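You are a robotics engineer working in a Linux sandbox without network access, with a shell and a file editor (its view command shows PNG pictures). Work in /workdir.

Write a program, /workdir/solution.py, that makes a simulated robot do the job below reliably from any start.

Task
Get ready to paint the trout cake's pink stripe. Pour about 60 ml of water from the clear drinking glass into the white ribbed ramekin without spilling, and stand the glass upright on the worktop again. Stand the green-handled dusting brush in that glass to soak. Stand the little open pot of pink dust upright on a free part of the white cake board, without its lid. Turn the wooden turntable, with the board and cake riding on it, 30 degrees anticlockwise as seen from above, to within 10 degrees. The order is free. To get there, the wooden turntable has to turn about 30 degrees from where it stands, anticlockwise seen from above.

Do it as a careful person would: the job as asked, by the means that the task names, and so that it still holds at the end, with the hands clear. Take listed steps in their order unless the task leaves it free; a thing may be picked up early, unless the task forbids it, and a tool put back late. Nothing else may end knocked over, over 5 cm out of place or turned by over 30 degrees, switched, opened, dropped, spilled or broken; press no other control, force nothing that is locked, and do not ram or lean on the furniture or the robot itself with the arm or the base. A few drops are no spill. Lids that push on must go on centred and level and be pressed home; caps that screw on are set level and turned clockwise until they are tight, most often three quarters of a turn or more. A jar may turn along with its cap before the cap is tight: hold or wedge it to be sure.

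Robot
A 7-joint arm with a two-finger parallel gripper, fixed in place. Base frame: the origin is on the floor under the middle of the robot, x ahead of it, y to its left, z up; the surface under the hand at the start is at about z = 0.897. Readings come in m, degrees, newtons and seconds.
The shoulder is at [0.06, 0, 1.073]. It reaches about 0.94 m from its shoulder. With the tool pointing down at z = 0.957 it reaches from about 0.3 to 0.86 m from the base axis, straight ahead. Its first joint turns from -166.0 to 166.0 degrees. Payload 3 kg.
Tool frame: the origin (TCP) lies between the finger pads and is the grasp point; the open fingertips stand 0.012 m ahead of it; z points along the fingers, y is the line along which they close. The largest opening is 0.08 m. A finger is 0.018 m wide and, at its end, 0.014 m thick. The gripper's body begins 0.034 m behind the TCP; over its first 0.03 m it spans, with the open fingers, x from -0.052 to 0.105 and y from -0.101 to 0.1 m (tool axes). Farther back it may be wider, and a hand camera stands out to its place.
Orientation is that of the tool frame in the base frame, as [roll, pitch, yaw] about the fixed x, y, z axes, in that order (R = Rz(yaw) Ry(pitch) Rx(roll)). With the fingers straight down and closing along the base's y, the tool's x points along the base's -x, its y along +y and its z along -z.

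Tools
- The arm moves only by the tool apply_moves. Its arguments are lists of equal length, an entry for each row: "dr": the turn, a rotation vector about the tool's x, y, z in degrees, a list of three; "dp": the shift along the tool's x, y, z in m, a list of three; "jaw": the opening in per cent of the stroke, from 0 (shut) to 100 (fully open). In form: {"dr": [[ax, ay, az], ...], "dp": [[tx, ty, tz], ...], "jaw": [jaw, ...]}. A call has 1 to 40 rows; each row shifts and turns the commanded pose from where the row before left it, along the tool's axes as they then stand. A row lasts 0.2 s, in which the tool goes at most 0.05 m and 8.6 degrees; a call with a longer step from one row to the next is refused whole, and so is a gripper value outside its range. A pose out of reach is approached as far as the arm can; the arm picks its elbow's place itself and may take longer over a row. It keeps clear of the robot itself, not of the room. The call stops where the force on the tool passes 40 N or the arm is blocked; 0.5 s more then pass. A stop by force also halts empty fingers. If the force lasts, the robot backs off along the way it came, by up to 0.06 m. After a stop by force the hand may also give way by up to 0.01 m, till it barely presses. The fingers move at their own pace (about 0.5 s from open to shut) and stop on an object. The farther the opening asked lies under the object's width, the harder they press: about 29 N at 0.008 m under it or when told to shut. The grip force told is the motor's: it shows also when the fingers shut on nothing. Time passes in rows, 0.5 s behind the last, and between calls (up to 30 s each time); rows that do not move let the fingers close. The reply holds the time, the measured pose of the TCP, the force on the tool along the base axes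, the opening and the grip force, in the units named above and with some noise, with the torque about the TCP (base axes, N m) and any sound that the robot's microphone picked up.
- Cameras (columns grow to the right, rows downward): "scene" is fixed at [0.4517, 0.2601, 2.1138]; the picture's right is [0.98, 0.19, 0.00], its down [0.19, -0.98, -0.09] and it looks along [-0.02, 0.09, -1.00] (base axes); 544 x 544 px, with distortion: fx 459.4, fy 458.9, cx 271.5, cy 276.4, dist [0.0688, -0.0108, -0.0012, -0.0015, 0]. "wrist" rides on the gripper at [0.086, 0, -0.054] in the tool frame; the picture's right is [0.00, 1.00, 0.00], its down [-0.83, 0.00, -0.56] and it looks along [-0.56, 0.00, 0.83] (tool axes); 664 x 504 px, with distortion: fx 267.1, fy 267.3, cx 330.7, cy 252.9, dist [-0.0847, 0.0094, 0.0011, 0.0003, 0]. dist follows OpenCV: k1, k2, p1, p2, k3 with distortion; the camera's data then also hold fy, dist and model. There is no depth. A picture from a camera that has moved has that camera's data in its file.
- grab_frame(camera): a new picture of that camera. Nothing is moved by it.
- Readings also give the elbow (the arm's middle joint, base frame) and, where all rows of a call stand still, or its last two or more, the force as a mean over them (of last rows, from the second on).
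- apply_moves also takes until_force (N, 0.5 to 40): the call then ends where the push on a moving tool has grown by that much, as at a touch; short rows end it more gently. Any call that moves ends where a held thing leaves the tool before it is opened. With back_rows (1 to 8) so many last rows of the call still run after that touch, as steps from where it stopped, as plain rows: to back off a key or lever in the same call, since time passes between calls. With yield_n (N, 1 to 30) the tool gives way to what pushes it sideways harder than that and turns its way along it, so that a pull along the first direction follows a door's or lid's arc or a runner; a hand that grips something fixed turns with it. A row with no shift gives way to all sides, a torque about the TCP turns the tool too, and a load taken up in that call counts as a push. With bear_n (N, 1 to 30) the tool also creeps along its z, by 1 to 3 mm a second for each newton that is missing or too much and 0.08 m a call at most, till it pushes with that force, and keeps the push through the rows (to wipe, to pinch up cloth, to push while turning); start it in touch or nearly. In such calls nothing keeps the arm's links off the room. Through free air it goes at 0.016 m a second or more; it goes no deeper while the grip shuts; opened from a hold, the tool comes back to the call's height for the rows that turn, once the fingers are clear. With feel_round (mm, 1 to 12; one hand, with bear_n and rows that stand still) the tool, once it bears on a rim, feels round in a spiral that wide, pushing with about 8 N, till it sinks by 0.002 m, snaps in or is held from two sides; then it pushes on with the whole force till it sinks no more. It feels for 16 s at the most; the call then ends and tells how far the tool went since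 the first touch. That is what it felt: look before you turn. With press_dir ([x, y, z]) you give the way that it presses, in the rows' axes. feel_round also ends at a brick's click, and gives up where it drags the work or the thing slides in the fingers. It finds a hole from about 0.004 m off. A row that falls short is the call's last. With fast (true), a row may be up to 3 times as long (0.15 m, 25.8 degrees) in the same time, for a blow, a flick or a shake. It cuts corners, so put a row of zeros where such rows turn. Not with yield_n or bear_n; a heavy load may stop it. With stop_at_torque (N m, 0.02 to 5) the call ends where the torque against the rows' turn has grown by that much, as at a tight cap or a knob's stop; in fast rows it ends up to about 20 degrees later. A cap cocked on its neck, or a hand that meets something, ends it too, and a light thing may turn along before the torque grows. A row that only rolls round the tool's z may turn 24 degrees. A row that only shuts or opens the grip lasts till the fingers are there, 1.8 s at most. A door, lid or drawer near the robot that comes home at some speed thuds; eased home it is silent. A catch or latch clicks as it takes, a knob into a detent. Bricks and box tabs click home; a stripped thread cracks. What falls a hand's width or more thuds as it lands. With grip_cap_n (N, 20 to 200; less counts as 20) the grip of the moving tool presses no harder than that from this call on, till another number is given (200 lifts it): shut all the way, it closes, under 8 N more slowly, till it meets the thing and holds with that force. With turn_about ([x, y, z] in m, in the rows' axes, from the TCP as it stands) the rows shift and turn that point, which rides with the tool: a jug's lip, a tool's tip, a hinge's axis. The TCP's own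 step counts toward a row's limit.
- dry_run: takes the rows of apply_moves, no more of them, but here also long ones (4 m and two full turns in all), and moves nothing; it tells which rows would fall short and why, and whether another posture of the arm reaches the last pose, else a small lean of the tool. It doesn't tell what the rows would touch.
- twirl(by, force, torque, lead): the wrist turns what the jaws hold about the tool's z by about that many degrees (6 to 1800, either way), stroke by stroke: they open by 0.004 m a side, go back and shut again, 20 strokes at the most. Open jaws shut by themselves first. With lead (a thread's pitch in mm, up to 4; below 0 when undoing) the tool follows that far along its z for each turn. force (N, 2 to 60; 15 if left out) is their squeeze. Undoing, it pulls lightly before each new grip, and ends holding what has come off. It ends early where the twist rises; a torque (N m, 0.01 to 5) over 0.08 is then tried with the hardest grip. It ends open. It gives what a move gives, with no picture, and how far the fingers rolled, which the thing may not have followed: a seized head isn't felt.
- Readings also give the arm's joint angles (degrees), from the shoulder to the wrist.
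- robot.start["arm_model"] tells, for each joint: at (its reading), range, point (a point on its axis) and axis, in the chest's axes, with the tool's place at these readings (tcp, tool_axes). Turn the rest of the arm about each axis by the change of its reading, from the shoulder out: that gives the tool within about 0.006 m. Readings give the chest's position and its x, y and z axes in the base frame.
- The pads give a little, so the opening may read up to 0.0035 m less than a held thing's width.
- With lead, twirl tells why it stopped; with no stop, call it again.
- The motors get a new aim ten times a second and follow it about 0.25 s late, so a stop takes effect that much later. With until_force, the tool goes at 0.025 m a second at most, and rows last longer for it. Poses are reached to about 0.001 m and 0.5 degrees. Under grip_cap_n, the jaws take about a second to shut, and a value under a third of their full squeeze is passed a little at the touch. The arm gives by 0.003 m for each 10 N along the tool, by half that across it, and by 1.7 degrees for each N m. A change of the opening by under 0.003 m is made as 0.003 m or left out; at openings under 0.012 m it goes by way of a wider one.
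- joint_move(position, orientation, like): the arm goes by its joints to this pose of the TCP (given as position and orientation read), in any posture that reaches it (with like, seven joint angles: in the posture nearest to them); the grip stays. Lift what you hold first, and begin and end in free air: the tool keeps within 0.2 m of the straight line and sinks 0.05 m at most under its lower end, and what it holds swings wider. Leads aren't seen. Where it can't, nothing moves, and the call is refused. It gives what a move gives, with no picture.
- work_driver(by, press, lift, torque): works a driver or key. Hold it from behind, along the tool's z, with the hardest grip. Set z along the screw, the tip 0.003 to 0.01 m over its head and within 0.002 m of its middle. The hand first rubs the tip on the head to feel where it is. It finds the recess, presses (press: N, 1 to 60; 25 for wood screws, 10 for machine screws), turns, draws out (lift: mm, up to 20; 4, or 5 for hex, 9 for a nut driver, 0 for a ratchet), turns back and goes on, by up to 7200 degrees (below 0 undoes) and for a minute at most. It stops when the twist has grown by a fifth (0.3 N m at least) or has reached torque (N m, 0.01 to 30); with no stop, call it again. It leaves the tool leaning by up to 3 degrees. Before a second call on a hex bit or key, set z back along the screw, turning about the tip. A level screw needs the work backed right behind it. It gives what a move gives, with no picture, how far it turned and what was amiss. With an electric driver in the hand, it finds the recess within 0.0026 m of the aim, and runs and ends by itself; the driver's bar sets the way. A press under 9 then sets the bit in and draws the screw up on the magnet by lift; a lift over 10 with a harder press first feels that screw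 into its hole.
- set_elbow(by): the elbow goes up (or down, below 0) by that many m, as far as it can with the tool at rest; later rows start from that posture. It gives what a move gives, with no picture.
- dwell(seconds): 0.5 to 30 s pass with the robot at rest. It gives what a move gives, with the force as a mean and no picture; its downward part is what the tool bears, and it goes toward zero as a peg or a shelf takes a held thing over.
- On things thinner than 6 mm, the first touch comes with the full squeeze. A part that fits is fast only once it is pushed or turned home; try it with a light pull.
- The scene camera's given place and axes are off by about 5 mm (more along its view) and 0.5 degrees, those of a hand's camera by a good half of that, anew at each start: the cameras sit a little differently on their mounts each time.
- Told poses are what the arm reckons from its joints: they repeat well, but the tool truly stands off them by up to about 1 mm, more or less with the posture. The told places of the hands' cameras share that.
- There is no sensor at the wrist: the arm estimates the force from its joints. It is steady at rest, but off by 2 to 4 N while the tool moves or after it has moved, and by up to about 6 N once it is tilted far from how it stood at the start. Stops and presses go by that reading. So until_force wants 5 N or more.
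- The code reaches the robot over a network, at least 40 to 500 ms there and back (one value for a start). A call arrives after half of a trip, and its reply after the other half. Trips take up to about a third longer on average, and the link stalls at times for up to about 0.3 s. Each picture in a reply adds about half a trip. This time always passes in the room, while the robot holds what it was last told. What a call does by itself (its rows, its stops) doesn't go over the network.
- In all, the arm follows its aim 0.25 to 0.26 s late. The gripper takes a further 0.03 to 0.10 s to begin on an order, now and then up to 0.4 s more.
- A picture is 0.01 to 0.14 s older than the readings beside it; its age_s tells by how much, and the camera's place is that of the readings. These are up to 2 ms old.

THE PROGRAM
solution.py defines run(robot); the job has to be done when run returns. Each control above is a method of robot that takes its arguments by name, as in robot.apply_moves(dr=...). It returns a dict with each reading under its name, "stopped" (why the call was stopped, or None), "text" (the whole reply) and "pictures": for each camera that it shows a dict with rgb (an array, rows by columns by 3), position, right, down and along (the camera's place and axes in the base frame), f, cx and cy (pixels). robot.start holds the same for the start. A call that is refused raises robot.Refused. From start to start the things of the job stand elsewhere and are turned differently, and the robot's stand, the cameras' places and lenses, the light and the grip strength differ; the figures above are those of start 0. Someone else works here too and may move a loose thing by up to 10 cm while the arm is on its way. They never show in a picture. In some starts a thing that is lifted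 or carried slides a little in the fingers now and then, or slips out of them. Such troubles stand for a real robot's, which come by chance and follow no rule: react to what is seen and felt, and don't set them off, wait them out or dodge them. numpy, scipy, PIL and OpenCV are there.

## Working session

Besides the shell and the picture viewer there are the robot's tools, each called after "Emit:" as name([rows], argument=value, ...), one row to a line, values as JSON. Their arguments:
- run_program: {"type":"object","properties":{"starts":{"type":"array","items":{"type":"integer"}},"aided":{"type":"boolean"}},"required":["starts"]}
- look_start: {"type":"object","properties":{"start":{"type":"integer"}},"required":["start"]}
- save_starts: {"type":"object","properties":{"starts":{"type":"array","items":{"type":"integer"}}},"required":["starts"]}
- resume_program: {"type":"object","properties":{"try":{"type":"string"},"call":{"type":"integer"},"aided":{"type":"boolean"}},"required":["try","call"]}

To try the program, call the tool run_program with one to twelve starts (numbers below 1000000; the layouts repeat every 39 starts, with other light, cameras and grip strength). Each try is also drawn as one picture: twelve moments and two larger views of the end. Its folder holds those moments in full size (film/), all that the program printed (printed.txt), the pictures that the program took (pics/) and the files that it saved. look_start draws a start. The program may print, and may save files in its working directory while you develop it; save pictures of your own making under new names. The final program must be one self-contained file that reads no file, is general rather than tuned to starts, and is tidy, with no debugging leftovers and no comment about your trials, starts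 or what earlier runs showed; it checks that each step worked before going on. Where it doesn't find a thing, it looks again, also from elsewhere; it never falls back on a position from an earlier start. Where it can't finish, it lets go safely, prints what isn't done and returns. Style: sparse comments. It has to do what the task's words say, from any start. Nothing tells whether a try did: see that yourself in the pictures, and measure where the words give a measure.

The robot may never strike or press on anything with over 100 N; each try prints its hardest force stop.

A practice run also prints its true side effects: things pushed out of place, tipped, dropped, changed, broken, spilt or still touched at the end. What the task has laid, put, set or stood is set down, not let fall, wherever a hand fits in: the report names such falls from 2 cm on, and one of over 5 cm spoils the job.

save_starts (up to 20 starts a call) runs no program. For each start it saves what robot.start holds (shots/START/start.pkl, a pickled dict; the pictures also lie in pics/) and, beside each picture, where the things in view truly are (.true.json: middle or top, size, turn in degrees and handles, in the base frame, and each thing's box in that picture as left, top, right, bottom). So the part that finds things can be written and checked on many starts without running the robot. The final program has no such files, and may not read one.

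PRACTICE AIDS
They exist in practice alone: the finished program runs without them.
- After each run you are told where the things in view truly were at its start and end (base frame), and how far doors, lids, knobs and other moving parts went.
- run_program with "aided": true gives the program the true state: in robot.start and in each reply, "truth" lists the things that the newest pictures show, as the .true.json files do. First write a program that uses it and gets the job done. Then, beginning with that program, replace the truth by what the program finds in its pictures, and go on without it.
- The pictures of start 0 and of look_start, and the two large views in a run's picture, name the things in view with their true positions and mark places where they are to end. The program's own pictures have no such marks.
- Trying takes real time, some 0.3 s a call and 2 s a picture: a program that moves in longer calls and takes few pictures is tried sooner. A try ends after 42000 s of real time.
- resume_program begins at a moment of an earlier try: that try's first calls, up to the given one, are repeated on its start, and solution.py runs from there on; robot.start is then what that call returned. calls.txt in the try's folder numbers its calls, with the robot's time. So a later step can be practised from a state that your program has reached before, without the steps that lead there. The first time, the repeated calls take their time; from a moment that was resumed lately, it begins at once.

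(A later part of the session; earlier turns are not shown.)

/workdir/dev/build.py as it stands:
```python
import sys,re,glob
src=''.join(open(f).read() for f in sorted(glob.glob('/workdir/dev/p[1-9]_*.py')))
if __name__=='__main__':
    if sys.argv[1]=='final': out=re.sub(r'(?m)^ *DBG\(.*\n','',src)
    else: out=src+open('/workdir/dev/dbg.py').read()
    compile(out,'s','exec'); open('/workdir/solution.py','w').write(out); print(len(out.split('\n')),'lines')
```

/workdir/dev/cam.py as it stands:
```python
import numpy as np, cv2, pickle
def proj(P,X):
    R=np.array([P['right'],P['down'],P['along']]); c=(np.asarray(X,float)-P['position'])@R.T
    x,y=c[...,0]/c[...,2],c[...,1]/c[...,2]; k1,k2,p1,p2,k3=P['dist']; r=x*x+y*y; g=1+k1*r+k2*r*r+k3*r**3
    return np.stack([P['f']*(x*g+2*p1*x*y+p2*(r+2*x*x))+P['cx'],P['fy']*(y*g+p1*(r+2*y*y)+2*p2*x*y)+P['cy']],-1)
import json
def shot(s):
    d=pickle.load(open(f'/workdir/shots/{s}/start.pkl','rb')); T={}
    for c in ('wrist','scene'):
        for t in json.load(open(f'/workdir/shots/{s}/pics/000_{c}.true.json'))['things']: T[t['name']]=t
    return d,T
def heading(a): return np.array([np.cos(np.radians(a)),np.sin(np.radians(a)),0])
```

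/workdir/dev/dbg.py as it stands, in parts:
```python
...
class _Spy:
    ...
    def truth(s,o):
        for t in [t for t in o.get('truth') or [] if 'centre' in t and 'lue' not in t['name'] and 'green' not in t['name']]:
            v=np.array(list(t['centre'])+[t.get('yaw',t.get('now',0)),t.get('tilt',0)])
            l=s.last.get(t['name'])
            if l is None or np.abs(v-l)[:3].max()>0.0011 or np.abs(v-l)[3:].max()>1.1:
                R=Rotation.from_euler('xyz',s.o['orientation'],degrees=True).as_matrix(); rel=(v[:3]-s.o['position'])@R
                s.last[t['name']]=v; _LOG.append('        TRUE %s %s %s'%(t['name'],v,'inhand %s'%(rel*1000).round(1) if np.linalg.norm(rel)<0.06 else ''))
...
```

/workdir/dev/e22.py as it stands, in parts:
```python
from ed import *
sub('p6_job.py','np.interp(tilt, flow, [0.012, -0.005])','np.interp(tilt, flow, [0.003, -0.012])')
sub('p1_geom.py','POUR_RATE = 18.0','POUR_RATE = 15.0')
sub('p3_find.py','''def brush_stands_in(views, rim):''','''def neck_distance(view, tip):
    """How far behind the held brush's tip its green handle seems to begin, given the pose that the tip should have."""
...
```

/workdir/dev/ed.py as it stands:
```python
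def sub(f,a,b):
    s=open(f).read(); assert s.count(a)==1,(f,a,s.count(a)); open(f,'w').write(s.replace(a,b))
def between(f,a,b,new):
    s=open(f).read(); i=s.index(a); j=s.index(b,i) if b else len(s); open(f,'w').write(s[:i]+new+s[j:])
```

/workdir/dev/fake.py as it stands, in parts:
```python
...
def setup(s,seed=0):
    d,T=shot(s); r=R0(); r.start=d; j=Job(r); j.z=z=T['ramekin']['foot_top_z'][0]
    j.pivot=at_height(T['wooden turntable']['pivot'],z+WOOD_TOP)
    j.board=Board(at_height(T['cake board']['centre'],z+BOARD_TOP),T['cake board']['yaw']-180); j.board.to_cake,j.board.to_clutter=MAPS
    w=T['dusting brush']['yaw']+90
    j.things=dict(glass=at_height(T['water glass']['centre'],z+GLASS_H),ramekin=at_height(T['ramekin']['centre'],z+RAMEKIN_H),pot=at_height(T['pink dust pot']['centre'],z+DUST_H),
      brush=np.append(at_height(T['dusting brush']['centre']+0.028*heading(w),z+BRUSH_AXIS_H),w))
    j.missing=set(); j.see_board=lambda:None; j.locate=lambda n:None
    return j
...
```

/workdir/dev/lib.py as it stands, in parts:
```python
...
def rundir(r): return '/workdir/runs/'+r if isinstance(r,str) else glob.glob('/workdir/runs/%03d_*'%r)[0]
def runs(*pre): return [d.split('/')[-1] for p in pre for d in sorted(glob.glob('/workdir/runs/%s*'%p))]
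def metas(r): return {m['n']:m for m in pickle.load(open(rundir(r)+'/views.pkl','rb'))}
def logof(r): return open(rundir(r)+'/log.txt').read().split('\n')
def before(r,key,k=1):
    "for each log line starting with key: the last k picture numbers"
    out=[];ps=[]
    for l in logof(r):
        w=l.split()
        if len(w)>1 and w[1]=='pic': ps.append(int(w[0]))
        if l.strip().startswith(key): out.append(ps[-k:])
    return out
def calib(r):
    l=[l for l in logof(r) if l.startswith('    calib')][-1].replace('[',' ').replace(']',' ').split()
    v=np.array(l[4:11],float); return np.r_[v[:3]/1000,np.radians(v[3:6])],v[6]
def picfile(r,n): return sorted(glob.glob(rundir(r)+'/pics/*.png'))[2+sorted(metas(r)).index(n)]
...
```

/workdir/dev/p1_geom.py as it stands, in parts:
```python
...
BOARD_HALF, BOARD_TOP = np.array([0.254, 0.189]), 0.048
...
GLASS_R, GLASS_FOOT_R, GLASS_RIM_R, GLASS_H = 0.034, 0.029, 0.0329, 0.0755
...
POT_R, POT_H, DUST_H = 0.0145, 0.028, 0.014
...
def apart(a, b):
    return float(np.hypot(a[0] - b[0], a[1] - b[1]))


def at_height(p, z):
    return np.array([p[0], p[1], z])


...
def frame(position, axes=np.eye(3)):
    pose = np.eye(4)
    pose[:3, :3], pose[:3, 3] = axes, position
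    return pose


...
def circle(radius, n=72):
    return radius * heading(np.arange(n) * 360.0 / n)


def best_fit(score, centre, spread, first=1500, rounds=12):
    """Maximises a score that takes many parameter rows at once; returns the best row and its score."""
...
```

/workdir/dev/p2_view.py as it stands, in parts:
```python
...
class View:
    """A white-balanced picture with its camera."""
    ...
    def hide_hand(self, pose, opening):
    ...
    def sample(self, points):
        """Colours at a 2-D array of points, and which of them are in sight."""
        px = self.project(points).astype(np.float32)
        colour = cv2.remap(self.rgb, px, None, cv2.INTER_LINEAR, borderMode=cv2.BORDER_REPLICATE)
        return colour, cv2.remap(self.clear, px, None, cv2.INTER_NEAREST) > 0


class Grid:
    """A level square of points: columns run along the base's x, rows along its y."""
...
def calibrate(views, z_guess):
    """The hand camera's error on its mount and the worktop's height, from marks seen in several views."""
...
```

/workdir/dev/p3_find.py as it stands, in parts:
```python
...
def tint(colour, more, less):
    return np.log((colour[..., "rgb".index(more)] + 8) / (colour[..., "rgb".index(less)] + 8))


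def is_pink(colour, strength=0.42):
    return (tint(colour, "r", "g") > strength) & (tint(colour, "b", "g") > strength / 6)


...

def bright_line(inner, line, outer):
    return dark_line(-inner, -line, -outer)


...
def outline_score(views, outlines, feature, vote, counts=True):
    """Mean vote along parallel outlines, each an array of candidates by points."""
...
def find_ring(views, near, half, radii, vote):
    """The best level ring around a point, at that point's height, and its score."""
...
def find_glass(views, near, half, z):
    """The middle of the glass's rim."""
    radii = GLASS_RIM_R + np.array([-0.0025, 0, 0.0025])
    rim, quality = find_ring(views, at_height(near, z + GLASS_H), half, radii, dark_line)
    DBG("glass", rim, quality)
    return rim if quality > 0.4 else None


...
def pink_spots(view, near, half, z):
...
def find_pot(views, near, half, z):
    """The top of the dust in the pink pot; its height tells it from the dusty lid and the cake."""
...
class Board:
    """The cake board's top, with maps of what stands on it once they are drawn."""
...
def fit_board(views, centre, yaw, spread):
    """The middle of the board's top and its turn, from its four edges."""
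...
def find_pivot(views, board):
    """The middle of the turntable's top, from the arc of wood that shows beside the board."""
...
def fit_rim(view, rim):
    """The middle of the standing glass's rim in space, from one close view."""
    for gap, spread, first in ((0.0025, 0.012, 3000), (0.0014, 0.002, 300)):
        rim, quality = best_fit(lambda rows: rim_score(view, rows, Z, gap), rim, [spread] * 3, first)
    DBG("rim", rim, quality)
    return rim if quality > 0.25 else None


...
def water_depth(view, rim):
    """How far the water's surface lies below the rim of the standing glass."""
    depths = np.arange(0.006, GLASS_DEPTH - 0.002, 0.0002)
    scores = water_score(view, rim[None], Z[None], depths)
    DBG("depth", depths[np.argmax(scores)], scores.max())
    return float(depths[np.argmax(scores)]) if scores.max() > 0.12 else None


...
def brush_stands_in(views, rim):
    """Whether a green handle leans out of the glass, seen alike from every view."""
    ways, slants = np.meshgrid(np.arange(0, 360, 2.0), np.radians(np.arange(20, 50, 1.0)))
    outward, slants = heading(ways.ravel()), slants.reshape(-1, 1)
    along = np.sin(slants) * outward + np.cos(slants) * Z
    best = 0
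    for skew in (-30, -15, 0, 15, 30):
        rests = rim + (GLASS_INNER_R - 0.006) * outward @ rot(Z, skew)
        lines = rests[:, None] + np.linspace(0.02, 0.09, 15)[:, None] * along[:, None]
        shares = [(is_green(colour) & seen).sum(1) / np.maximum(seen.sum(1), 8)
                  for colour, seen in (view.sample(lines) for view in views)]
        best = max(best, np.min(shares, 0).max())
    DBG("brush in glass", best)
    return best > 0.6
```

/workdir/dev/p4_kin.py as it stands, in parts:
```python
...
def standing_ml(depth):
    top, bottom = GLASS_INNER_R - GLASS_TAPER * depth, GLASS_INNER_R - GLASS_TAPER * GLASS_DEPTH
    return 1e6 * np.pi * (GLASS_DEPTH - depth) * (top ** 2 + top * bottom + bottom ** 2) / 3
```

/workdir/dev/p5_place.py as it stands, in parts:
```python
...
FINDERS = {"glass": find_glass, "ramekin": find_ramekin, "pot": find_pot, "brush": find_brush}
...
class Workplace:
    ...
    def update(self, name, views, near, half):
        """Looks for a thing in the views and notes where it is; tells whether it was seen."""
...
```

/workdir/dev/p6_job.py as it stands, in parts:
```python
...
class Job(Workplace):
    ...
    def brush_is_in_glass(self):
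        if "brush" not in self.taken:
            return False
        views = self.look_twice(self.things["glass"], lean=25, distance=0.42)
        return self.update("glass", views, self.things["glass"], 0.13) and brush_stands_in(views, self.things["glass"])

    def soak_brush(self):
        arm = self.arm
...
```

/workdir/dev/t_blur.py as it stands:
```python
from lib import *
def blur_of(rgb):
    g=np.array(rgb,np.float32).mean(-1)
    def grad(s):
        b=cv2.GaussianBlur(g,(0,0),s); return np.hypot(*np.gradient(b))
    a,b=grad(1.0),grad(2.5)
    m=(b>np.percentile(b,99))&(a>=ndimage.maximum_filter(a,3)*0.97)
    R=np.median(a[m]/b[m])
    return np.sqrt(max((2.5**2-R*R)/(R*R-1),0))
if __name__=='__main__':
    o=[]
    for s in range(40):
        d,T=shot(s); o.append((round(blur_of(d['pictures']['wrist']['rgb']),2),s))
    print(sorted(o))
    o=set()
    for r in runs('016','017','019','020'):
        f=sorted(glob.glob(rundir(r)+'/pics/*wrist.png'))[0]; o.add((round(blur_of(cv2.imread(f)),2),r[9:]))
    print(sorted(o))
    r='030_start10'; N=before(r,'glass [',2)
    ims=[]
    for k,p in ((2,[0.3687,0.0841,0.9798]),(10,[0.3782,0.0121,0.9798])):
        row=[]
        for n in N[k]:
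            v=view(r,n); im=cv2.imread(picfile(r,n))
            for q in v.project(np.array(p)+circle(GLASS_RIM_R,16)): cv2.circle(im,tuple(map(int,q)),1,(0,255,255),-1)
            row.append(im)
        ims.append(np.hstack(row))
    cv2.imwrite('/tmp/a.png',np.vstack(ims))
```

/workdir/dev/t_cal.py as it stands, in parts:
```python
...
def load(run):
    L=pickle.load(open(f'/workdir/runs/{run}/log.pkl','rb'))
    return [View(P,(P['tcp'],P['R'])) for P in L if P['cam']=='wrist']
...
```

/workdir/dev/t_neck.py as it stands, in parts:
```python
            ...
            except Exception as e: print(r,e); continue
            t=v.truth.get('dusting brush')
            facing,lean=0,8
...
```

View /tmp/a.png

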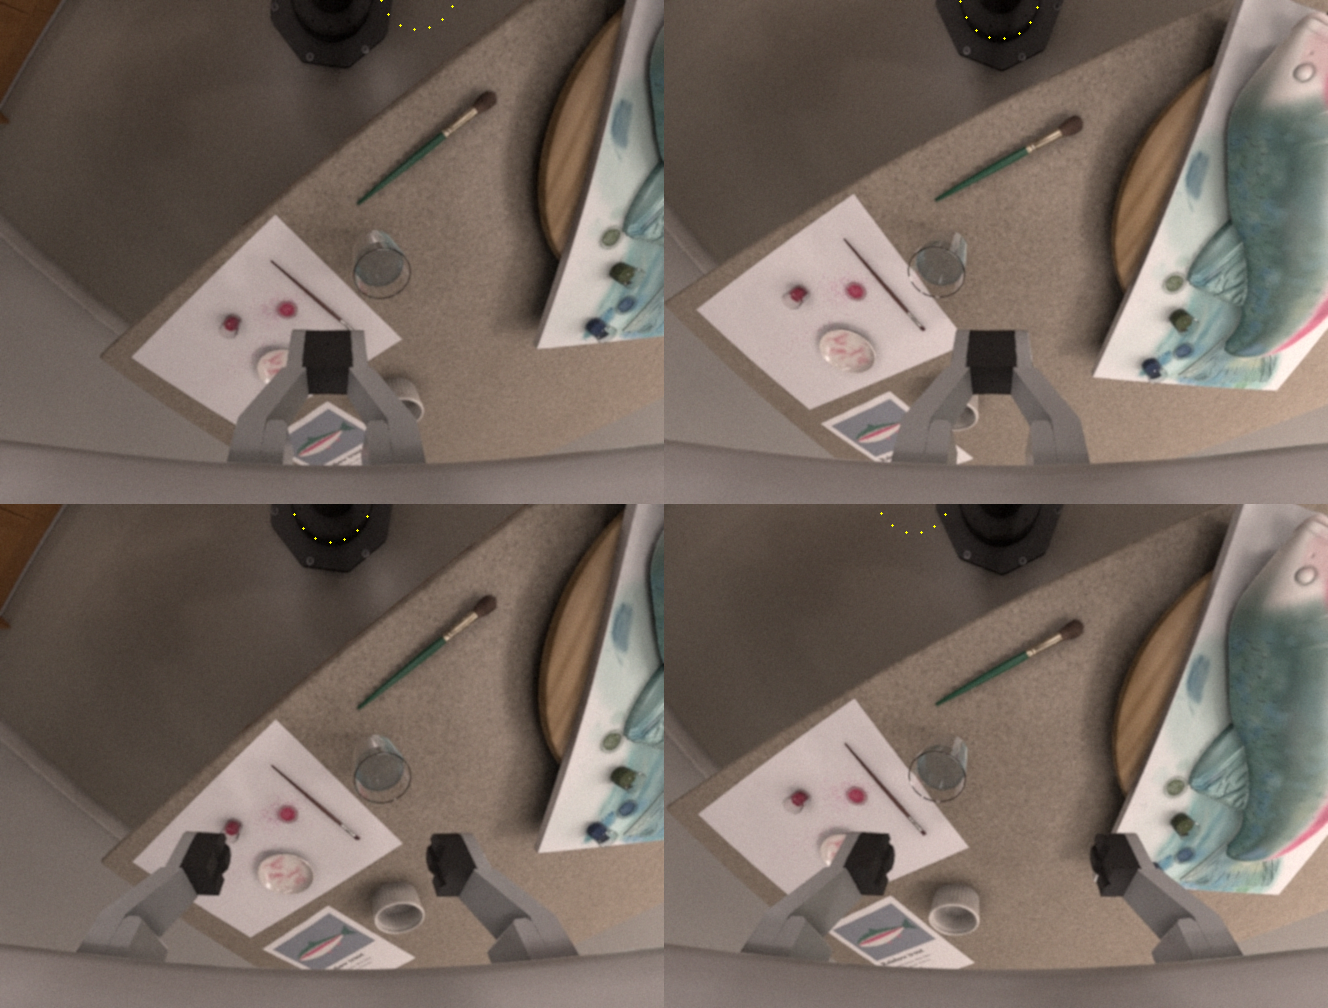

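```bash
cd /workdir/dev && cat > t_set.py <<'EOF'
from lib import *
from t_blur import blur_of
def groups(r,key):
    out=[];ps=[];fresh=False;M=metas(r)
    for l in logof(r):
        w=l.split()
        if len(w)>1 and w[1]=='pic':
            if not fresh: ps=[]
            ps.append(int(w[0])); fresh=True
        elif l.startswith('    ') and w[0] in('glass','ramekin','pot','brush','board','rim','slide','calib','neck'):
            fresh=False
            if l.strip().startswith(key) and ps and M[ps[-1]]['cam']=='wrist': out.append(([n for n in ps if M[n]['cam']=='wrist'],l))
    return out
BL={}
def bview(r,n,blur=0):
    m=metas(r)[n]; b=picfile(r,n)[:-4]; P=json.load(open(b+'.json')); rgb=cv2.imread(b+'.png')[...,::-1]
    if blur:
        if r not in BL: BL[r]=blur_of(cv2.imread(sorted(glob.glob(rundir(r)+'/pics/*wrist.png'))[0]))
        s=np.sqrt(max(blur**2-BL[r]**2,0.01))
        rgb=np.clip(cv2.GaussianBlur(rgb.astype(np.float32),(0,0),s)+np.random.default_rng(n).normal(0,2.5,rgb.shape),0,255)
    P['rgb']=rgb
    v=View(P,calib(r)[0]); v.hand=frame(m['position'],Rotation.from_euler('xyz',m['orientation'],degrees=True).as_matrix())
    v.hide_hand(v.hand,m['width']); v.truth={t['name']:t for t in m['truth'] or []}
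    return v
def cases(key,name,rs):
    for r in rs:
        M=metas(r); seen=set()
        for ns,l in groups(r,key):
            t=[t for n in ns for t in M[n]['truth'] or [] if t['name']==name]
            if not t or tuple(ns) in seen or ns[0]>230: continue
            seen.add(tuple(ns))
            yield r,ns,np.array(t[-1]['centre']),calib(r)[1]
EOF
cat > t_ring.py <<'EOF'
from t_set import *
def maps(views,near,half,radii,vote,feat):
    step=0.002 if half>0.2 else 0.001
    grid=Grid(near,half+radii[-1],step); size=grid.points.shape[:2]
    T,S=np.zeros(size,np.float32),np.zeros(size,np.float32)
    moved=lambda im,o:cv2.warpAffine(im,np.array([[1,0,-o[0]/step],[0,1,-o[1]/step]]),size)
    for v in views:
        c,s=v.sample(grid.points); L,s=feat(c),s.astype(np.float32)
        for w in circle(1,36):
            k=moved(s,radii[-1]*w); T+=k*vote(*[moved(L,r*w) for r in radii]); S+=k
    return grid,T/(S+18)
def refine(views,rough,radii,vote,feat):
    views=[v for v in views if v.sample((rough+circle(radii[1]))[None])[1].mean()>0.4] or views
    def score(rows):
        c=np.column_stack([rows,np.full(len(rows),rough[2])])[:,None]
        return outline_score(views,[c+circle(r) for r in radii],feat,vote)
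    return best_fit(score,rough[:2],[0.003,0.003],first=200,rounds=3)
def mk(gap,sat,floor,low=-0.3):
    return (GLASS_RIM_R+np.array([-gap,0,gap]),lambda a,b,c:np.clip((np.minimum(a,c)-b)/sat,low,1),lambda c:np.log(np.maximum(c.mean(-1),floor)+10))
V=eval(sys.argv[1])
rs=['030_start10','016_start2047','019_start23510','017_start11016','017_start12017','019_start26831','019_start20180','019_start24174']
res={}
for r,ns,t,z in cases('glass [','water glass',rs):
    t=at_height(t,z+GLASS_H)
    for blur in (0,1.35):
        views=[bview(r,n,blur) for n in ns]
        if max(v.sample((t+circle(GLASS_R))[None])[1].mean() for v in views)<0.7: continue
        for k,a in enumerate(V):
            grid,m=maps(views,t,0.13 if len(ns)==1 else 0.35 if len(ns)==2 else 0.5,*mk(*a))
            d=np.linalg.norm(grid.points-t,axis=-1); o=[]
            for mask in (d<0.007,d>0.012):
                i=np.unravel_index(np.argmax(np.where(mask,m,-9)),m.shape); p,q=refine(views,grid.points[i],*mk(*a)); o+=[m[i],q,apart(p,t)]
            res.setdefault((a,blur),[]).append((r,ns,*o))
pickle.dump(res,open('/tmp/ring.pkl','wb'))
for k,R in sorted(res.items()):
    A=np.array([x[2:] for x in R])
    print(k,len(A),'true q',np.percentile(A[:,1],[0,5,50]).round(2),'false q',np.percentile(A[:,4],[50,95,100]).round(2),'rough margin',np.percentile(A[:,0]-A[:,3],[0,5,50]).round(2),'err',np.percentile(A[:,2]*1000,[50,100]).round(1))
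EOF
(OMP_NUM_THREADS=1 timeout 570 python3 t_ring.py '[(0.0025,0.2,0),(0.0025,0.08,50)]' &  OMP_NUM_THREADS=1 timeout 570 python3 t_ring.py '[(0.0035,0.12,50),(0.0035,0.08,50,-0.6)]'; wait)
```

```text
((0.0035, 0.08, 50, -0.6), 0) 57 true q [0.52 0.64 0.85] false q [0.1  0.45 0.61] rough margin [0.1  0.24 0.43] err [0.9 2.5]
((0.0035, 0.08, 50, -0.6), 1.35) 57 true q [0.33 0.56 0.76] false q [0.1  0.45 0.6 ] rough margin [0.02 0.22 0.38] err [1.1 2.8]
((0.0035, 0.12, 50), 0) 57 true q [0.53 0.64 0.85] false q [0.11 0.41 0.59] rough margin [0.11 0.25 0.42] err [1.1 2.6]
((0.0035, 0.12, 50), 1.35) 57 true q [0.32 0.51 0.74] false q [0.1  0.39 0.59] rough margin [0.04 0.19 0.36] err [1.  2.6]
((0.0025, 0.08, 50), 0) 57 true q [0.51 0.62 0.85] false q [0.09 0.36 0.61] rough margin [0.1  0.27 0.4 ] err [1.  2.6]
((0.0025, 0.08, 50), 1.35) 57 true q [0.28 0.47 0.74] false q [0.08 0.32 0.6 ] rough margin [-0.01  0.16  0.32] err [1.  2.7]
((0.0025, 0.2, 0), 0) 57 true q [0.3  0.41 0.79] false q [0.15 0.42 0.9 ] rough margin [-0.06 -0.03  0.27] err [1.  2.8]
((0.0025, 0.2, 0), 1.35) 57 true q [0.06 0.21 0.53] false q [0.13 0.39 0.42] rough margin [-0.11 -0.07  0.07] err [0.9 2.7]
```

```bash
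cd /workdir/dev && cat >> t_ring.py <<'EOF'
    if k[1]:
        for i in list(np.argsort(A[:,1])[:3])+list(np.argsort(-A[:,4])[:5]): print('    ',R[i][0],R[i][1],A[i].round(3))
EOF
(OMP_NUM_THREADS=1 timeout 570 python3 t_ring.py '[(0.0035,0.05,50,-1)]' > /tmp/o1 &  OMP_NUM_THREADS=1 timeout 570 python3 t_ring.py '[(0.0035,0.08,50,-0.6)]' > /tmp/o2; wait; cat /tmp/o1 /tmp/o2)
```

```text
((0.0035, 0.05, 50, -1), 0) 57 true q [0.49 0.62 0.84] false q [0.09 0.47 0.62] rough margin [0.05 0.22 0.43] err [1.  2.6]
((0.0035, 0.05, 50, -1), 1.35) 57 true q [0.3  0.54 0.75] false q [0.09 0.45 0.61] rough margin [-0.01  0.19  0.38] err [1.  2.9]
     019_start26831 [3, 6, 9, 12] [0.159 0.302 0.001 0.167 0.    0.233]
     030_start10 [200, 203] [0.29  0.494 0.002 0.083 0.13  0.419]
     030_start10 [206, 209] [0.28  0.497 0.002 0.056 0.15  0.419]
     019_start20180 [40] [0.667 1.    0.001 0.32  0.611 0.177]
     019_start26831 [109, 112] [0.601 0.93  0.002 0.218 0.521 0.215]
     030_start10 [66] [0.449 0.662 0.002 0.253 0.461 0.108]
     030_start10 [48] [0.462 0.697 0.002 0.245 0.45  0.108]
     019_start23510 [41] [0.615 0.972 0.001 0.179 0.395 0.166]
((0.0035, 0.08, 50, -0.6), 0) 57 true q [0.52 0.64 0.85] false q [0.1  0.45 0.61] rough margin [0.1  0.24 0.43] err [0.9 2.5]
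((0.0035, 0.08, 50, -0.6), 1.35) 57 true q [0.33 0.56 0.76] false q [0.1  0.45 0.6 ] rough margin [0.02 0.22 0.38] err [1.1 2.8]
     019_start26831 [3, 6, 9, 12] [0.172 0.326 0.002 0.149 0.    0.233]
     030_start10 [200, 203] [0.287 0.49  0.002 0.066 0.112 0.419]
     030_start10 [206, 209] [0.269 0.511 0.002 0.047 0.139 0.419]
     019_start20180 [40] [0.667 1.    0.001 0.338 0.601 0.176]
     030_start10 [48] [0.446 0.695 0.002 0.226 0.461 0.108]
     030_start10 [66] [0.459 0.679 0.002 0.243 0.46  0.108]
     019_start26831 [109, 112] [0.616 0.928 0.002 0.199 0.444 0.215]
     030_start10 [189] [0.616 0.969 0.001 0.313 0.378 0.201]
```

```bash
cd /workdir/dev && python3 - <<'EOF'
from ed import *
sub('p3_find.py','''def bright_line(''','''def faint_line(inner, line, outer):
    """A thin dark line on a ground that isn't black."""
    return np.clip((np.minimum(inner, outer) - np.maximum(line, np.log(55))) / 0.08, -0.6, 1)


def bright_line(''')
sub('p3_find.py','''    radii = GLASS_RIM_R + np.array([-0.0025, 0, 0.0025])
    rim, quality = find_ring(views, at_height(near, z + GLASS_H), half, radii, dark_line)''','''    radii = GLASS_RIM_R + np.array([-0.0035, 0, 0.0035])
    rim, quality = find_ring(views, at_height(near, z + GLASS_H), half, radii, faint_line)''')
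EOF
cat > t_stress.py <<'EOF'
from t_set import *
cv2.setNumThreads(1)
B=1.35
rs=runs('016','017','019','021','030')[int(sys.argv[1])::2]
NAMES={'glass':'water glass','ramekin':'ramekin','pot':'pink dust pot','brush':'dusting brush'}
def nums(l): return [float(x) for x in l.replace('[',' ').replace(']',' ').replace('(',' ').replace(')',' ').split()[1:]]
for r in rs:
    M=metas(r); mount,z=calib(r); C={}; o={}
    def Vs(ns): return [C.setdefault(n,None) or C.__setitem__(n,bview(r,n,B)) or C[n] for n in ns]
    ns=before(r,'calib',4)[0]; c=calibrate([bview(r,n,B) for n in ns],0.9)
    o['cal']=['NONE' if c is None else '%.1f'%((c[1]-z)*1000)]
    for name in NAMES:
        seen=set()
        for ns,l in groups(r,name+' ['):
            if ns[0]>215 or tuple(ns) in seen: continue
            seen.add(tuple(ns)); p=np.array(nums(l)); zz=z
            if name in('glass','ramekin'):
                t=[t for n in ns for t in M[n]['truth'] or [] if t['name']==NAMES[name]]
                if not t: continue
                p=at_height(t[-1]['centre'],p[2])
                if max(v.sample((p[:3]+circle(0.04))[None])[1].mean() for v in Vs(ns))<0.7: continue
            if name=='pot': zz=p[2]-DUST_H
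            f=FINDERS[name](Vs(ns),p[:3],0.5 if len(ns)>2 else 0.35 if len(ns)==2 and Vs(ns)[-1].position[2]>z+0.3 and zz<z+0.01 else 0.13,zz)
            q='%.2f'%LAST[name][1] if name in('glass','ramekin') else ''
            o.setdefault(name,[]).append(q[1:]+('MISS%s'%ns if f is None else 'OFF%s%.0f'%(ns,apart(f,p)*1000) if apart(f,p)>0.004 else '' if q else '%.0f'%(apart(f,p)*1000)))
    for ns,l in groups(r,'board ['):
        p=nums(l); f=fit_board(Vs(ns),at_height(p,z+BOARD_TOP)+[0.01,0.01,0],p[2]+3,[0.06,0.06,40])
        if f: b=Board(*f); pv=find_pivot(Vs(ns),b)
        o.setdefault('board',[]).append('%.2f/%.2f'%(LAST['board'][1],LAST['pivot'][1]))
    for ns,l in groups(r,'rim ['):
        v=bview(r,ns[-1],B); v.clear[:]=1; rim=fit_rim(v,np.array(nums(l)[:3])+0.002); d=rim is not None and water_depth(v,rim)
        o.setdefault('water',[]).append('%.0f(%.2f %.2f)'%(standing_ml(d) if d else -1,LAST['rim'][1],LAST['depth'][1]))
    for ns in before(r,'brush in glass 1',2):
        t=[t for t in M[ns[-1]]['truth'] or [] if t['name']=='water glass']
        if t: brush_stands_in(Vs(ns),at_height(t[0]['centre'],z+GLASS_H)); o['in']=['%.2f'%LAST['brush in glass'][0]]
    print(r[9:],' | '.join(k[:3]+' '+' '.join(v) for k,v in o.items()),flush=True)
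EOF
(OMP_NUM_THREADS=1 timeout 570 python3 t_stress.py 0 > /tmp/o1 2>&1 &  OMP_NUM_THREADS=1 timeout 570 python3 t_stress.py 1 > /tmp/o2 2>&1; wait; cat /tmp/o1 /tmp/o2)
```

```text
1013 cal -0.1 | gla .19MISS[3, 6, 9, 12] .93 .98 .51 .68 | ram .91 .97 .97 | pot 1 0 0 | bru 0 0 | boa 0.92/0.42 0.91/0.43 0.92/0.43 | wat 109(0.57 0.52) -1(0.12 0.52) -1(0.12 0.52) -1(0.12 0.52) 58(0.59 0.21) 58(0.59 0.21) 58(0.59 0.21) 66(0.66 0.48) -1(0.12 0.48) -1(0.12 0.48) -1(0.12 0.48) 37(0.63 0.18) 37(0.63 0.18) 37(0.63 0.18) 52(0.73 0.50) -1(0.29 0.08) | in 1.00
2047 cal 0.6 | gla .72 .98 .76 .69 | ram .86 .97 .89 | pot 4 0 4 | bru 0 0 | boa 0.93/0.43 0.94/0.42 0.95/0.42 | wat 109(0.41 0.46) -1(0.12 0.46) -1(0.12 0.46) -1(0.09 0.46) 58(0.49 0.30) 58(0.49 0.30) 58(0.49 0.30) 63(0.62 0.49) -1(0.09 0.49) -1(0.05 0.49) -1(0.07 0.49) 9(0.27 0.13) 9(0.27 0.13) 9(0.27 0.13) 52(0.54 0.47) 51(0.28 0.14) | in 1.00
4222 cal 0.1 | gla .84 .97 .85 | ram .72 .65 .60 | pot 0 0 0 1 0 0 1 1 | bru 1 0 | boa 0.93/0.42 0.92/0.43 0.93/0.44 0.93/0.43 | wat 111(0.85 0.56) 129(0.37 0.16) 131(0.37 0.17) 131(0.37 0.17) 60(0.70 0.31) 60(0.70 0.31) 60(0.70 0.31) 60(0.74 0.52) -1(0.15 0.52) -1(0.15 0.52) -1(0.15 0.52) 57(0.71 0.23) 57(0.71 0.23) 57(0.71 0.23) 48(0.77 0.50) -1(0.18 0.50) | in 1.00
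6464 cal -0.1 | gla .70 .00 .84 .51 | ram .81 .93 .90 | pot 1 0 0 | bru 1 0 | boa 0.92/0.43 0.93/0.44 0.94/0.44 | wat 108(0.56 0.47) -1(0.14 0.47) -1(0.14 0.47) -1(0.14 0.47) -1(0.40 0.10) -1(0.40 0.10) -1(0.40 0.10) 67(0.67 0.45) -1(0.07 0.45) -1(0.07 0.45) -1(0.07 0.45) 30(0.41 0.15) 31(0.41 0.15) 31(0.41 0.15) 56(0.68 0.45) -1(0.27 0.02) | in 1.00
8686 cal 0.0 | gla .83 .99 .98 .00 .85 .71 | ram .85 .75 .83 | pot 1 0 0 | bru 0 0 | boa 0.95/0.43 0.93/0.43 0.94/0.43 | wat 109(0.55 0.47) -1(0.07 0.47) -1(0.06 0.47) -1(0.06 0.47) 58(0.64 0.18) 58(0.64 0.18) 58(0.64 0.18) 70(0.66 0.49) -1(0.09 0.49) -1(0.07 0.49) -1(0.09 0.49) -1(0.72 0.11) -1(0.72 0.11) -1(0.72 0.11) 21(0.51 0.43) 21(0.49 0.40) 49(0.26 0.14) | in 1.00
11016 cal 0.3 | gla .75 .85 .91 .81 .86 .61 | ram .84 .75 | pot OFF[3, 6, 9, 12]160 0 1 0 | bru 1 1 0 | boa 0.93/0.42 0.94/0.43 0.94/0.43 | wat 110(0.63 0.54) 51(0.60 0.51) | in 1.00
13021 cal 0.1 | gla .65 .80 .98 .88 .81 .62 | ram .91 .71 .93 .66 | pot 2 1 MISS[83, 86] 1 | bru 0 0 0 | boa 0.92/0.43 0.95/0.43 0.95/0.42 | wat 109(0.44 0.46) 50(0.47 0.44) | in 1.00
15038 cal 0.3 | gla .75 .67 .98 .94 .74 .87 .65 | ram .91 .55 .94 | pot 1 0 0 1 | bru 0 1 0 | boa 0.94/0.42 0.93/0.42 0.94/0.43 | wat 109(0.50 0.44) 51(0.52 0.41) | in 1.00
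4222 cal -0.0 | gla .84 .76 .96 .98 .73 .86 .57 | ram .72 .68 .67 .61 | pot 0 0 1 1 | bru 1 1 1 | boa 0.94/0.42 0.93/0.43 0.94/0.43 | wat 111(0.86 0.54) 51(0.77 0.50) | in 1.00
19513 cal -0.1 | gla .68 .74 .96 .93 .88 .97 .68 | ram .85 .35MISS[33, 36] .95 | pot 1 1 1 | bru 0 0 0 | boa 0.92/0.44 0.93/0.43 0.94/0.43 | wat 109(0.60 0.43) 51(0.60 0.46) | in 1.00
20847 cal 0.3 | gla .75 .93 .98 .84 .00 .74 | ram .91 .69 .83 .51 | pot 1 0 0 | bru 0 1 0 | boa 0.92/0.43 0.94/0.42 0.95/0.42 | wat 109(0.58 0.43) 50(0.69 0.51) | in 1.00
22182 cal -0.2 | gla .69 .85 .98 .95 .75 .70 .71 .99 .56 | ram .82 .56 .80 .91 .53 .44 | pot OFF[3, 6, 9, 12]77 1 0 2 | bru 0 1 0 1 0 | boa 0.94/0.43 0.94/0.43 0.95/0.43 | wat 109(0.69 0.54) 51(0.68 0.44) | in 1.00
23510 cal -0.0 | gla .71 .85 .98 .57 .99 .71 | ram .81 .68 | pot 1 0 0 | bru 1 1 0 | boa 0.92/0.44 0.94/0.43 0.94/0.44 | wat 111(0.69 0.51) 51(0.79 0.47) | in 1.00
24839 cal 0.0 | gla .68 .82 .99 .92 .85 .93 .93 .69 | ram .86 .63 .95 .57 .62 | pot 1 0 0 | bru 0 0 0 0 0 | boa 0.92/0.43 0.94/0.44 0.94/0.44 | wat 109(0.44 0.47) 51(0.45 0.43) | in 1.00
26130 cal 0.0 | gla .90 .86 .00 .96 .92 .96 .52 | ram .90 .64 .88 .80 | pot 0 0 0 | bru 1 0 | boa 0.93/0.44 0.91/0.42 0.92/0.43 | wat 109(0.63 0.55) 50(0.56 0.48) | in 1.00
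33000 cal -0.1 | gla .76 .82 .90 .81 .98 .67 | ram .76 .66 .43 | pot 1 0 0 | bru 0 0 0 | boa 0.93/0.43 0.94/0.44 0.95/0.43 | wat 110(0.85 0.57) 52(0.77 0.50) | in 1.00
27 cal 0.1 | gla .80 .71 .92 .86 .92 .95 .57 | ram .63 .59 .46 | pot 0 0 1 | bru 0 1 0 | boa 0.94/0.43 0.94/0.44 0.94/0.44 | wat 109(0.74 0.51) 48(0.61 0.44) | in 1.00
10808 cal -0.1 | gla .71 .97 .76 .58 | ram .90 .94 .94 | pot 1 0 1 | bru 0 0 | boa 0.94/0.43 0.94/0.43 0.95/0.43 | wat 109(0.45 0.50) -1(0.13 0.50) -1(0.13 0.50) -1(0.13 0.50) 58(0.47 0.21) 58(0.47 0.21) 58(0.47 0.21) 70(0.71 0.50) -1(0.06 0.50) -1(0.06 0.50) -1(0.06 0.50) 14(0.34 0.15) 14(0.34 0.15) 13(0.34 0.15) 56(0.57 0.46) 51(0.33 0.13) | in 1.00
3101 cal -0.0 | gla .61 .00 | ram .90 .86 .88 | pot 0 0 0 | bru 0 0 0 0 | boa 0.95/0.43 0.93/0.43 0.95/0.44 | wat 109(0.52 0.46) -1(0.14 0.46) -1(0.14 0.46) -1(0.14 0.46) 55(0.54 0.15) 55(0.54 0.15) 55(0.54 0.15) 64(0.81 0.49) -1(0.06 0.49) -1(0.07 0.49) -1(0.07 0.49) -1(0.31 0.11) -1(0.31 0.11) -1(0.31 0.11) 56(0.71 0.51)
5333 cal 0.0 | gla .89 .00 .90 .73 | ram .87 .97 .95 | pot OFF[3, 6, 9, 12]303 0 2 | bru 0 0 | boa 0.93/0.44 0.93/0.44 0.94/0.43 | wat 109(0.63 0.54) -1(0.12 0.54) -1(0.12 0.54) -1(0.03 0.54) 61(0.50 0.23) 61(0.50 0.23) 61(0.50 0.23) 72(0.75 0.51) -1(0.12 0.51) -1(0.12 0.51) -1(0.12 0.51) 27(0.46 0.20) 27(0.46 0.20) 27(0.46 0.20) 43(0.71 0.49) -1(0.33 0.03) | in 1.00
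7575 cal 0.5 | gla .86 .99 .86 .76 | ram .80 .80 .73 | pot 2 0 0 | bru 1 0 | boa 0.92/0.43 0.92/0.44 0.93/0.43 | wat 109(0.54 0.47) -1(0.07 0.47) -1(0.07 0.47) -1(0.07 0.47) 57(0.55 0.26) 57(0.55 0.26) 57(0.55 0.26) 63(0.70 0.51) -1(0.05 0.51) -1(0.09 0.51) -1(0.09 0.51) 36(0.47 0.18) 36(0.47 0.18) 36(0.47 0.18) 52(0.68 0.51) 44(0.27 0.15) | in 1.00
9797 cal -0.0 | gla .85 .00 .79 .79 | ram .94 .88 .94 | pot 0 0 0 | bru 1 0 | boa 0.93/0.42 0.91/0.44 0.91/0.42 | wat 109(0.59 0.56) -1(0.10 0.56) -1(0.10 0.56) -1(0.10 0.56) 59(0.55 0.28) 58(0.55 0.28) 58(0.55 0.28) 62(0.70 0.50) -1(0.09 0.50) -1(0.09 0.50) -1(0.09 0.50) 41(0.49 0.16) 41(0.49 0.16) 41(0.49 0.16) 57(0.71 0.50) -1(0.47 0.09) | in 1.00
12017 cal 0.3 | gla .80 .93 .99 .77 .80 .72 | ram .90 .52 .94 .44 | pot 0 0 1 | bru 0 1 0 | boa 0.92/0.43 0.95/0.43 0.95/0.43 | wat 109(0.58 0.49) 50(0.55 0.45) | in 1.00
14060 cal 0.1 | gla .75 .70 .00 .93 .66 .85 .62 | ram .89 .74 .87 .90 | pot OFF[3, 6, 9, 12]77 1 0 0 | bru 0 1 0 | boa 0.94/0.42 0.95/0.44 0.95/0.44 | wat 109(0.47 0.43) 50(0.48 0.40) | in 1.00
3101 cal -0.2 | gla .60 .56 .99 .89 .67 .85 .44 | ram .89 .70 .88 .86 | pot 1 1 0 0 | bru 0 1 0 | boa 0.95/0.42 0.94/0.43 0.95/0.43 | wat 109(0.54 0.47) 50(0.56 0.44) | in 1.00
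8686 cal -0.4 | gla .82 .79 .98 .67 .81 .76 | ram .84 .57 .82 .55 | pot 4 0 1 | bru 0 0 0 | boa 0.95/0.43 0.94/0.43 0.94/0.43 | wat 109(0.54 0.47) 54(0.66 0.52) | in 1.00
20180 cal -0.6 | gla .84 .68 .00 .99 .81 .00 .55 | ram .83 .97 .50 | pot 0 1 0 0 | bru 0 1 0 | boa 0.90/0.42 0.93/0.43 0.94/0.43 | wat 109(0.64 0.40) 50(0.63 0.38) | in 1.00
21515 cal 0.1 | gla .94 .97 .00 .87 .95 .80 | ram .86 .62 .96 .85 | pot OFF[3, 6, 9, 12]295 0 0 0 | bru 0 1 0 | boa 0.91/0.43 0.95/0.42 0.95/0.42 | wat 109(0.61 0.52) 52(0.60 0.46) | in 1.00
22846 cal -0.3 | gla .80 .70 .00 .98 .80 .95 .69 | ram .79 .58 .87 .77 | pot 1 0 1 | bru 1 0 0 | boa 0.92/0.44 0.94/0.43 0.94/0.43 | wat 110(0.70 0.58) 51(0.72 0.52) | in 1.00
24174 cal 0.2 | gla .65 .88 .96 .94 .95 .66 | ram .87 .61 .90 .54 | pot 1 0 0 | bru 0 1 0 | boa 0.91/0.42 0.93/0.44 0.94/0.44 | wat 109(0.57 0.42) 49(0.58 0.45) | in 1.00
25503 cal -0.0 | gla .83 .90 .00 .88 .00 .78 | ram .92 .75 .87 .77 | pot 2 1 0 0 | bru 0 0 0 | boa 0.91/0.43 0.94/0.43 0.95/0.42 | wat 109(0.47 0.43) 50(0.50 0.41) | in 1.00
26831 cal -0.0 | gla .00MISS[3, 6, 9, 12] .78 .98 .93 .53 .64 | ram .88 .93 .94 .76 | pot 0 1 0 | bru 0 1 0 | boa 0.92/0.43 0.90/0.43 0.91/0.44 | wat 109(0.61 0.55) 50(0.58 0.50) | in 1.00
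10 cal -0.1 | gla .67 .72 .70 .70 .69 .68 .73 .73 .70 .72 .89 .97 .66 .97 .47 .50 | ram .74 .72 .47 .47 .46 .66 .46 .65 | pot OFF[3, 6, 9, 12]95 1 1 0 | bru 0 0 0 | boa 0.94/0.42 0.94/0.43 0.94/0.44 | wat 110(0.69 0.53) 57(0.62 0.47)
```

```bash
cd /workdir/dev && python3 - <<'EOF'
from ed import *
sub('p6_job.py','''        return self.update("glass", views, self.things["glass"], 0.13) and brush_stands_in(views, self.things["glass"])
''','''        self.update("glass", views, self.things["glass"], 0.13)
        return brush_stands_in(views, self.things["glass"])
''')
EOF
grep "  pot " ../runs/017_start13021/log.txt | cut -c1-150; python3 - <<'EOF'
from t_set import *
r='017_start13021'; z=calib(r)[1]; LOUD[0]=True
ims=[]
for B in (0,1.35):
    V=[bview(r,n,B) for n in (83,86)]
    t=np.array(V[0].truth['pink dust pot']['centre']); print(t)
    find_pot(V,t,0.35,z); print([pink_spots(v,t,0.35,z) for v in V])
    row=[]
    for v in V:
        c,s=v.sample(Grid(at_height(t,z+DUST_H),0.1,0.0006).points); m=is_pink(c)
        im=np.clip(c[...,::-1],0,255).astype(np.uint8).copy(); im[m^ndimage.binary_erosion(m)]=(0,255,0); im[~s]//=2; row.append(im)
    ims.append(np.hstack(row))
cv2.imwrite('/tmp/a.png',np.hstack(ims))
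EOF
grep -h "  pot \[" ../runs/01[79]*/log.txt ../runs/0[23]*/log.txt | sed 's/.*\] //' | awk '$1==1' | tr '\n' ' '
```

```text
    pot [ 0.8341 -0.0471  0.9107] 1 (0.0036 0.0034 0.0033 0.0114)
    pot [ 0.8329 -0.043   0.9124] 1 (0.0131 0.0002)
    pot [ 0.8327 -0.0439  0.921 ] 1 (0.0218)
    pot [0.5514 0.5132 0.9634] 1 (0.0162)
[ 0.831 -0.042  0.914]
pot [ 0.8321 -0.041   0.9112] 1 [0.012]
[[array([ 0.8316, -0.0426,  0.9132]), array([0.6083, 0.078 , 0.9132])], [array([ 0.833 , -0.0416,  0.9132])]]
[ 0.831 -0.042  0.914]
pot [ 0.8306 -0.0428  0.9124] 1 [0.0132]
[[array([ 0.831 , -0.0425,  0.9132]), array([0.6086, 0.0784, 0.9132])], [array([ 0.831 , -0.043 ,  0.9132])]]
1 (0.0033 0.0034 0.0034 0.0074 0.0026 0.0030 0.0058) 1 (0.0134 0.0043) 1 (0.0125) 1 (0.0178) 1 (0.0173 0.0025) 1 (0.0164) 1 (0.0132) 1 (0.0036 0.0034 0.0033 0.0114) 1 (0.0131 0.0002) 1 (0.0218) 1 (0.0162) 1 (0.0054 0.0173) 1 (0.0173) 1 (0.0144) 1 (0.0016 0.0023 0.0025 0.0171 0.0016 0.0016 0.0037) 1 (0.0159 -0.0014) 1 (0.0192) 1 (0.0194) 1 (0.0189 -0.0008) 1 (0.0171) 1 (0.0146) 1 (0.0184 0.0044) 1 (0.0093) 1 (0.0160) 1 (0.0187 0.0029) 1 (0.0142) 1 (0.0617 0.0199) 1 (0.0144 0.0012) 1 (0.0180) 1 (0.0135) 1 (0.0174 0.0029) 1 (0.0134) 1 (0.0141) 1 (0.0143 0.0040) 1 (0.0150) 1 (0.0128) 1 (0.0187) 1 (0.0234) 1 (0.0162) 1 (0.0021 0.0132) 1 (0.0148) 1 (0.0133) 1 (0.0169 0.0037) 1 (0.0143) 1 (0.0143) 1 (0.0170 0.0037) 1 (0.0147) 1 (0.0128) 1 (0.0142 0.0016) 1 (0.0170) 1 (0.0153) 1 (0.0140) 1 (0.0147) 1 (0.0156) 1 (0.0031 0.0035 0.0037 0.0113) 1 (0.0130) 1 (0.0158) 1 (0.0179) 1 (0.0165 0.0038) 1 (0.0157 0.0048) 1 (0.0192) 1 (0.0165) 1 (0.0232) 1 (0.0168) 1 (0.0207 0.0034) 1 (0.0186) 1 (0.0181) 1 (0.0027 0.0031 0.0031 0.0089 0.0027 0.0029 0.0043) 1 (0.0204 0.0018) 1 (0.0122) 1 (0.0140) 1 (0.0190 0.0050) 1 (0.0166)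 1 (0.0188) 1 (0.0175 0.0039) 1 (0.0149) 1 (0.0164) 1 (0.0172) 1 (0.0212) 1 (0.0164) 1 (0.0129 0.0031) 1 (0.0178) 1 (0.0117) 1 (0.0142 0.0004) 1 (0.0145) 1 (0.0162) 1 (0.0177 0.0043) 1 (0.0124) 1 (0.0159) 1 (0.0176 0.0010) 1 (0.0176) 1 (0.0161) 
```

View /tmp/a.png

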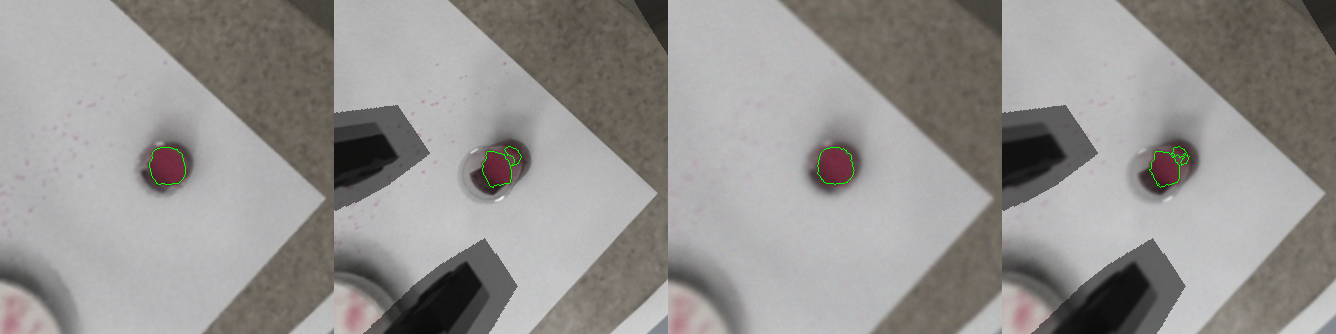

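```bash
cd /workdir/dev && cat > t_pk.py <<'EOF'
from t_set import *
for r in runs('016','017','019','021','030'):
    z=calib(r)[1]; o=[]
    for ns,l in groups(r,'pot ['):
        if len(ns)!=2: continue
        for n in ns:
            v=bview(r,n); t=v.truth.get('pink dust pot')
            if not t: continue
            c=at_height(t['centre'],t['foot_top_z'][0]+DUST_H); g=Grid(c,0.025,0.0007)
            col,s=v.sample(g.points); col=cv2.GaussianBlur(col,(0,0),0.7); m=np.linalg.norm(g.points-c,axis=-1)<0.007
            lab,k=ndimage.label(is_pink(col)&s); a=np.bincount(lab.ravel())[1:].max()*0.49 if k else 0
            o.append('%.2f/%.2f/%3.0f/%3.0f'%(np.median(tint(col,'r','g')[m]),np.median(tint(col,'b','g')[m]),np.median(col[m][:,0]),a))
    print('%6s'%r[9:],' '.join(o[-6:]).replace('0.','.'))
EOF
python3 t_pk.py
```

```text
  1013 .84/.29/107/386 .84/.30/100/406 .83/.29/101/403 .82/.29/ 97/292 .84/.29/131/334 .84/.29/128/344
 10808 .81/.27/101/283 .81/.28/112/287 .83/.29/114/397 .84/.30/ 99/342 .80/.27/118/284 .79/.27/102/288
  2047 .82/.28/107/387 .83/.30/ 95/351 .77/.27/118/335 .76/.26/112/332
  3101 .84/.30/124/453 .83/.29/105/427 .79/.28/134/349 .80/.28/127/337
  4222 .81/.29/114/317 .84/.30/121/305 .81/.30/112/411 .82/.30/100/418 .79/.29/119/310 .79/.29/116/309
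  5333 .85/.29/104/473 .86/.30/102/428 .81/.26/124/333 .80/.26/108/318
  6464 .72/.23/100/367 .72/.23/104/320 .81/.28/104/462 .81/.28/102/423 .78/.27/125/299 .77/.26/120/306
  7575 .77/.25/110/319 .76/.25/113/318 .81/.28/114/462 .83/.29/103/445 .76/.25/134/326 .77/.26/122/333
  8686 .61/.18/101/357 .69/.23/109/318 .82/.29/113/384 .83/.29/107/458 .77/.28/129/340 .77/.28/127/349
  9797 .85/.30/110/439 .84/.30/101/441 .85/.30/100/433 .86/.30/100/314 .84/.29/129/417 .83/.30/116/404
 11016 .75/.24/104/323 .72/.23/108/323 .82/.29/115/412 .83/.29/105/332 .81/.28/126/294 .79/.29/111/292
 12017 .79/.28/105/302 .80/.28/108/306 .83/.30/106/451 .85/.31/ 93/428 .80/.29/123/318 .81/.30/115/338
 13021 .76/.25/101/294 .78/.26/106/285 .82/.29/111/413 .81/.28/102/362 .79/.27/125/330 .78/.26/111/334
 14060 .81/.27/121/306 .82/.28/125/309 .82/.29/120/458 .82/.29/122/431 .79/.27/131/395 .80/.27/132/374
 15038 .80/.29/112/344 .82/.30/114/346 .81/.28/122/471 .83/.30/121/433 .77/.30/137/326 .78/.30/125/336
  3101 .83/.29/120/310 .82/.29/120/303 .83/.29/122/453 .83/.29/122/432 .79/.28/138/342 .80/.28/127/323
  4222 .82/.29/117/319 .80/.28/120/305 .82/.30/113/419 .82/.29/101/424 .79/.28/118/316 .78/.29/112/311
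  8686 .65/.20/100/349 .70/.23/107/313 .83/.29/114/383 .83/.29/108/446 .78/.28/132/332 .78/.29/127/345
 19513 .79/.28/113/316 .78/.26/114/307 .81/.29/120/426 .80/.28/108/324 .72/.25/125/299 .73/.25/114/310
 20180 .78/.27/113/314 .80/.28/112/315 .81/.29/121/417 .80/.28/110/321 .82/.29/133/333 .80/.29/125/342
 20847 .72/.24/106/335 .74/.25/111/330 .83/.30/111/473 .82/.30/107/447 .80/.27/129/342 .81/.29/115/371
 21515 .80/.28/104/348 .81/.28/112/345 .82/.29/114/421 .83/.29/ 99/279 .83/.29/131/332 .82/.29/114/360
 22182 .75/.27/118/360 .75/.25/114/340 .84/.31/114/446 .81/.30/109/414 .67/.22/120/396 .66/.23/116/366
 22846 .82/.29/121/339 .84/.29/119/338 .84/.30/117/455 .85/.31/ 99/392 .79/.28/118/329 .79/.27/105/310
 23510 .65/.18/105/262 .64/.18/110/229 .83/.29/114/393 .82/.28/101/444 .80/.26/128/292 .78/.26/117/300
 24174 .73/.23/106/285 .72/.22/111/283 .84/.30/107/437 .83/.30/106/412 .83/.29/132/329 .82/.29/125/343
 24839 .77/.25/103/281 .77/.25/106/280 .83/.29/108/438 .83/.30/107/411 .83/.28/124/298 .82/.28/110/303
 25503 .76/.26/102/320 .75/.25/107/282 .81/.28/113/456 .82/.29/100/410 .81/.29/133/324 .79/.29/124/337
 26130 .85/.30/112/409 .85/.30/108/438 .84/.30/114/438 .86/.30/104/405 .82/.28/125/351 .84/.29/123/348
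 26831 .82/.29/109/399 .83/.30/102/409 .82/.29/101/414 .83/.30/ 98/306 .84/.30/134/347 .82/.30/133/344
 33000 .72/.23/102/303 .74/.24/106/286 .85/.30/109/481 .84/.29/ 97/451 .79/.27/125/325 .79/.27/109/336
    10 .81/.27/116/308 .82/.27/119/288 .84/.29/115/411 .82/.27/103/348 .80/.25/123/323 .82/.28/107/305
    27 .78/.26/117/300 .81/.27/126/307 .82/.29/118/427 .82/.28/102/339 .75/.25/130/322 .71/.22/118/348
```

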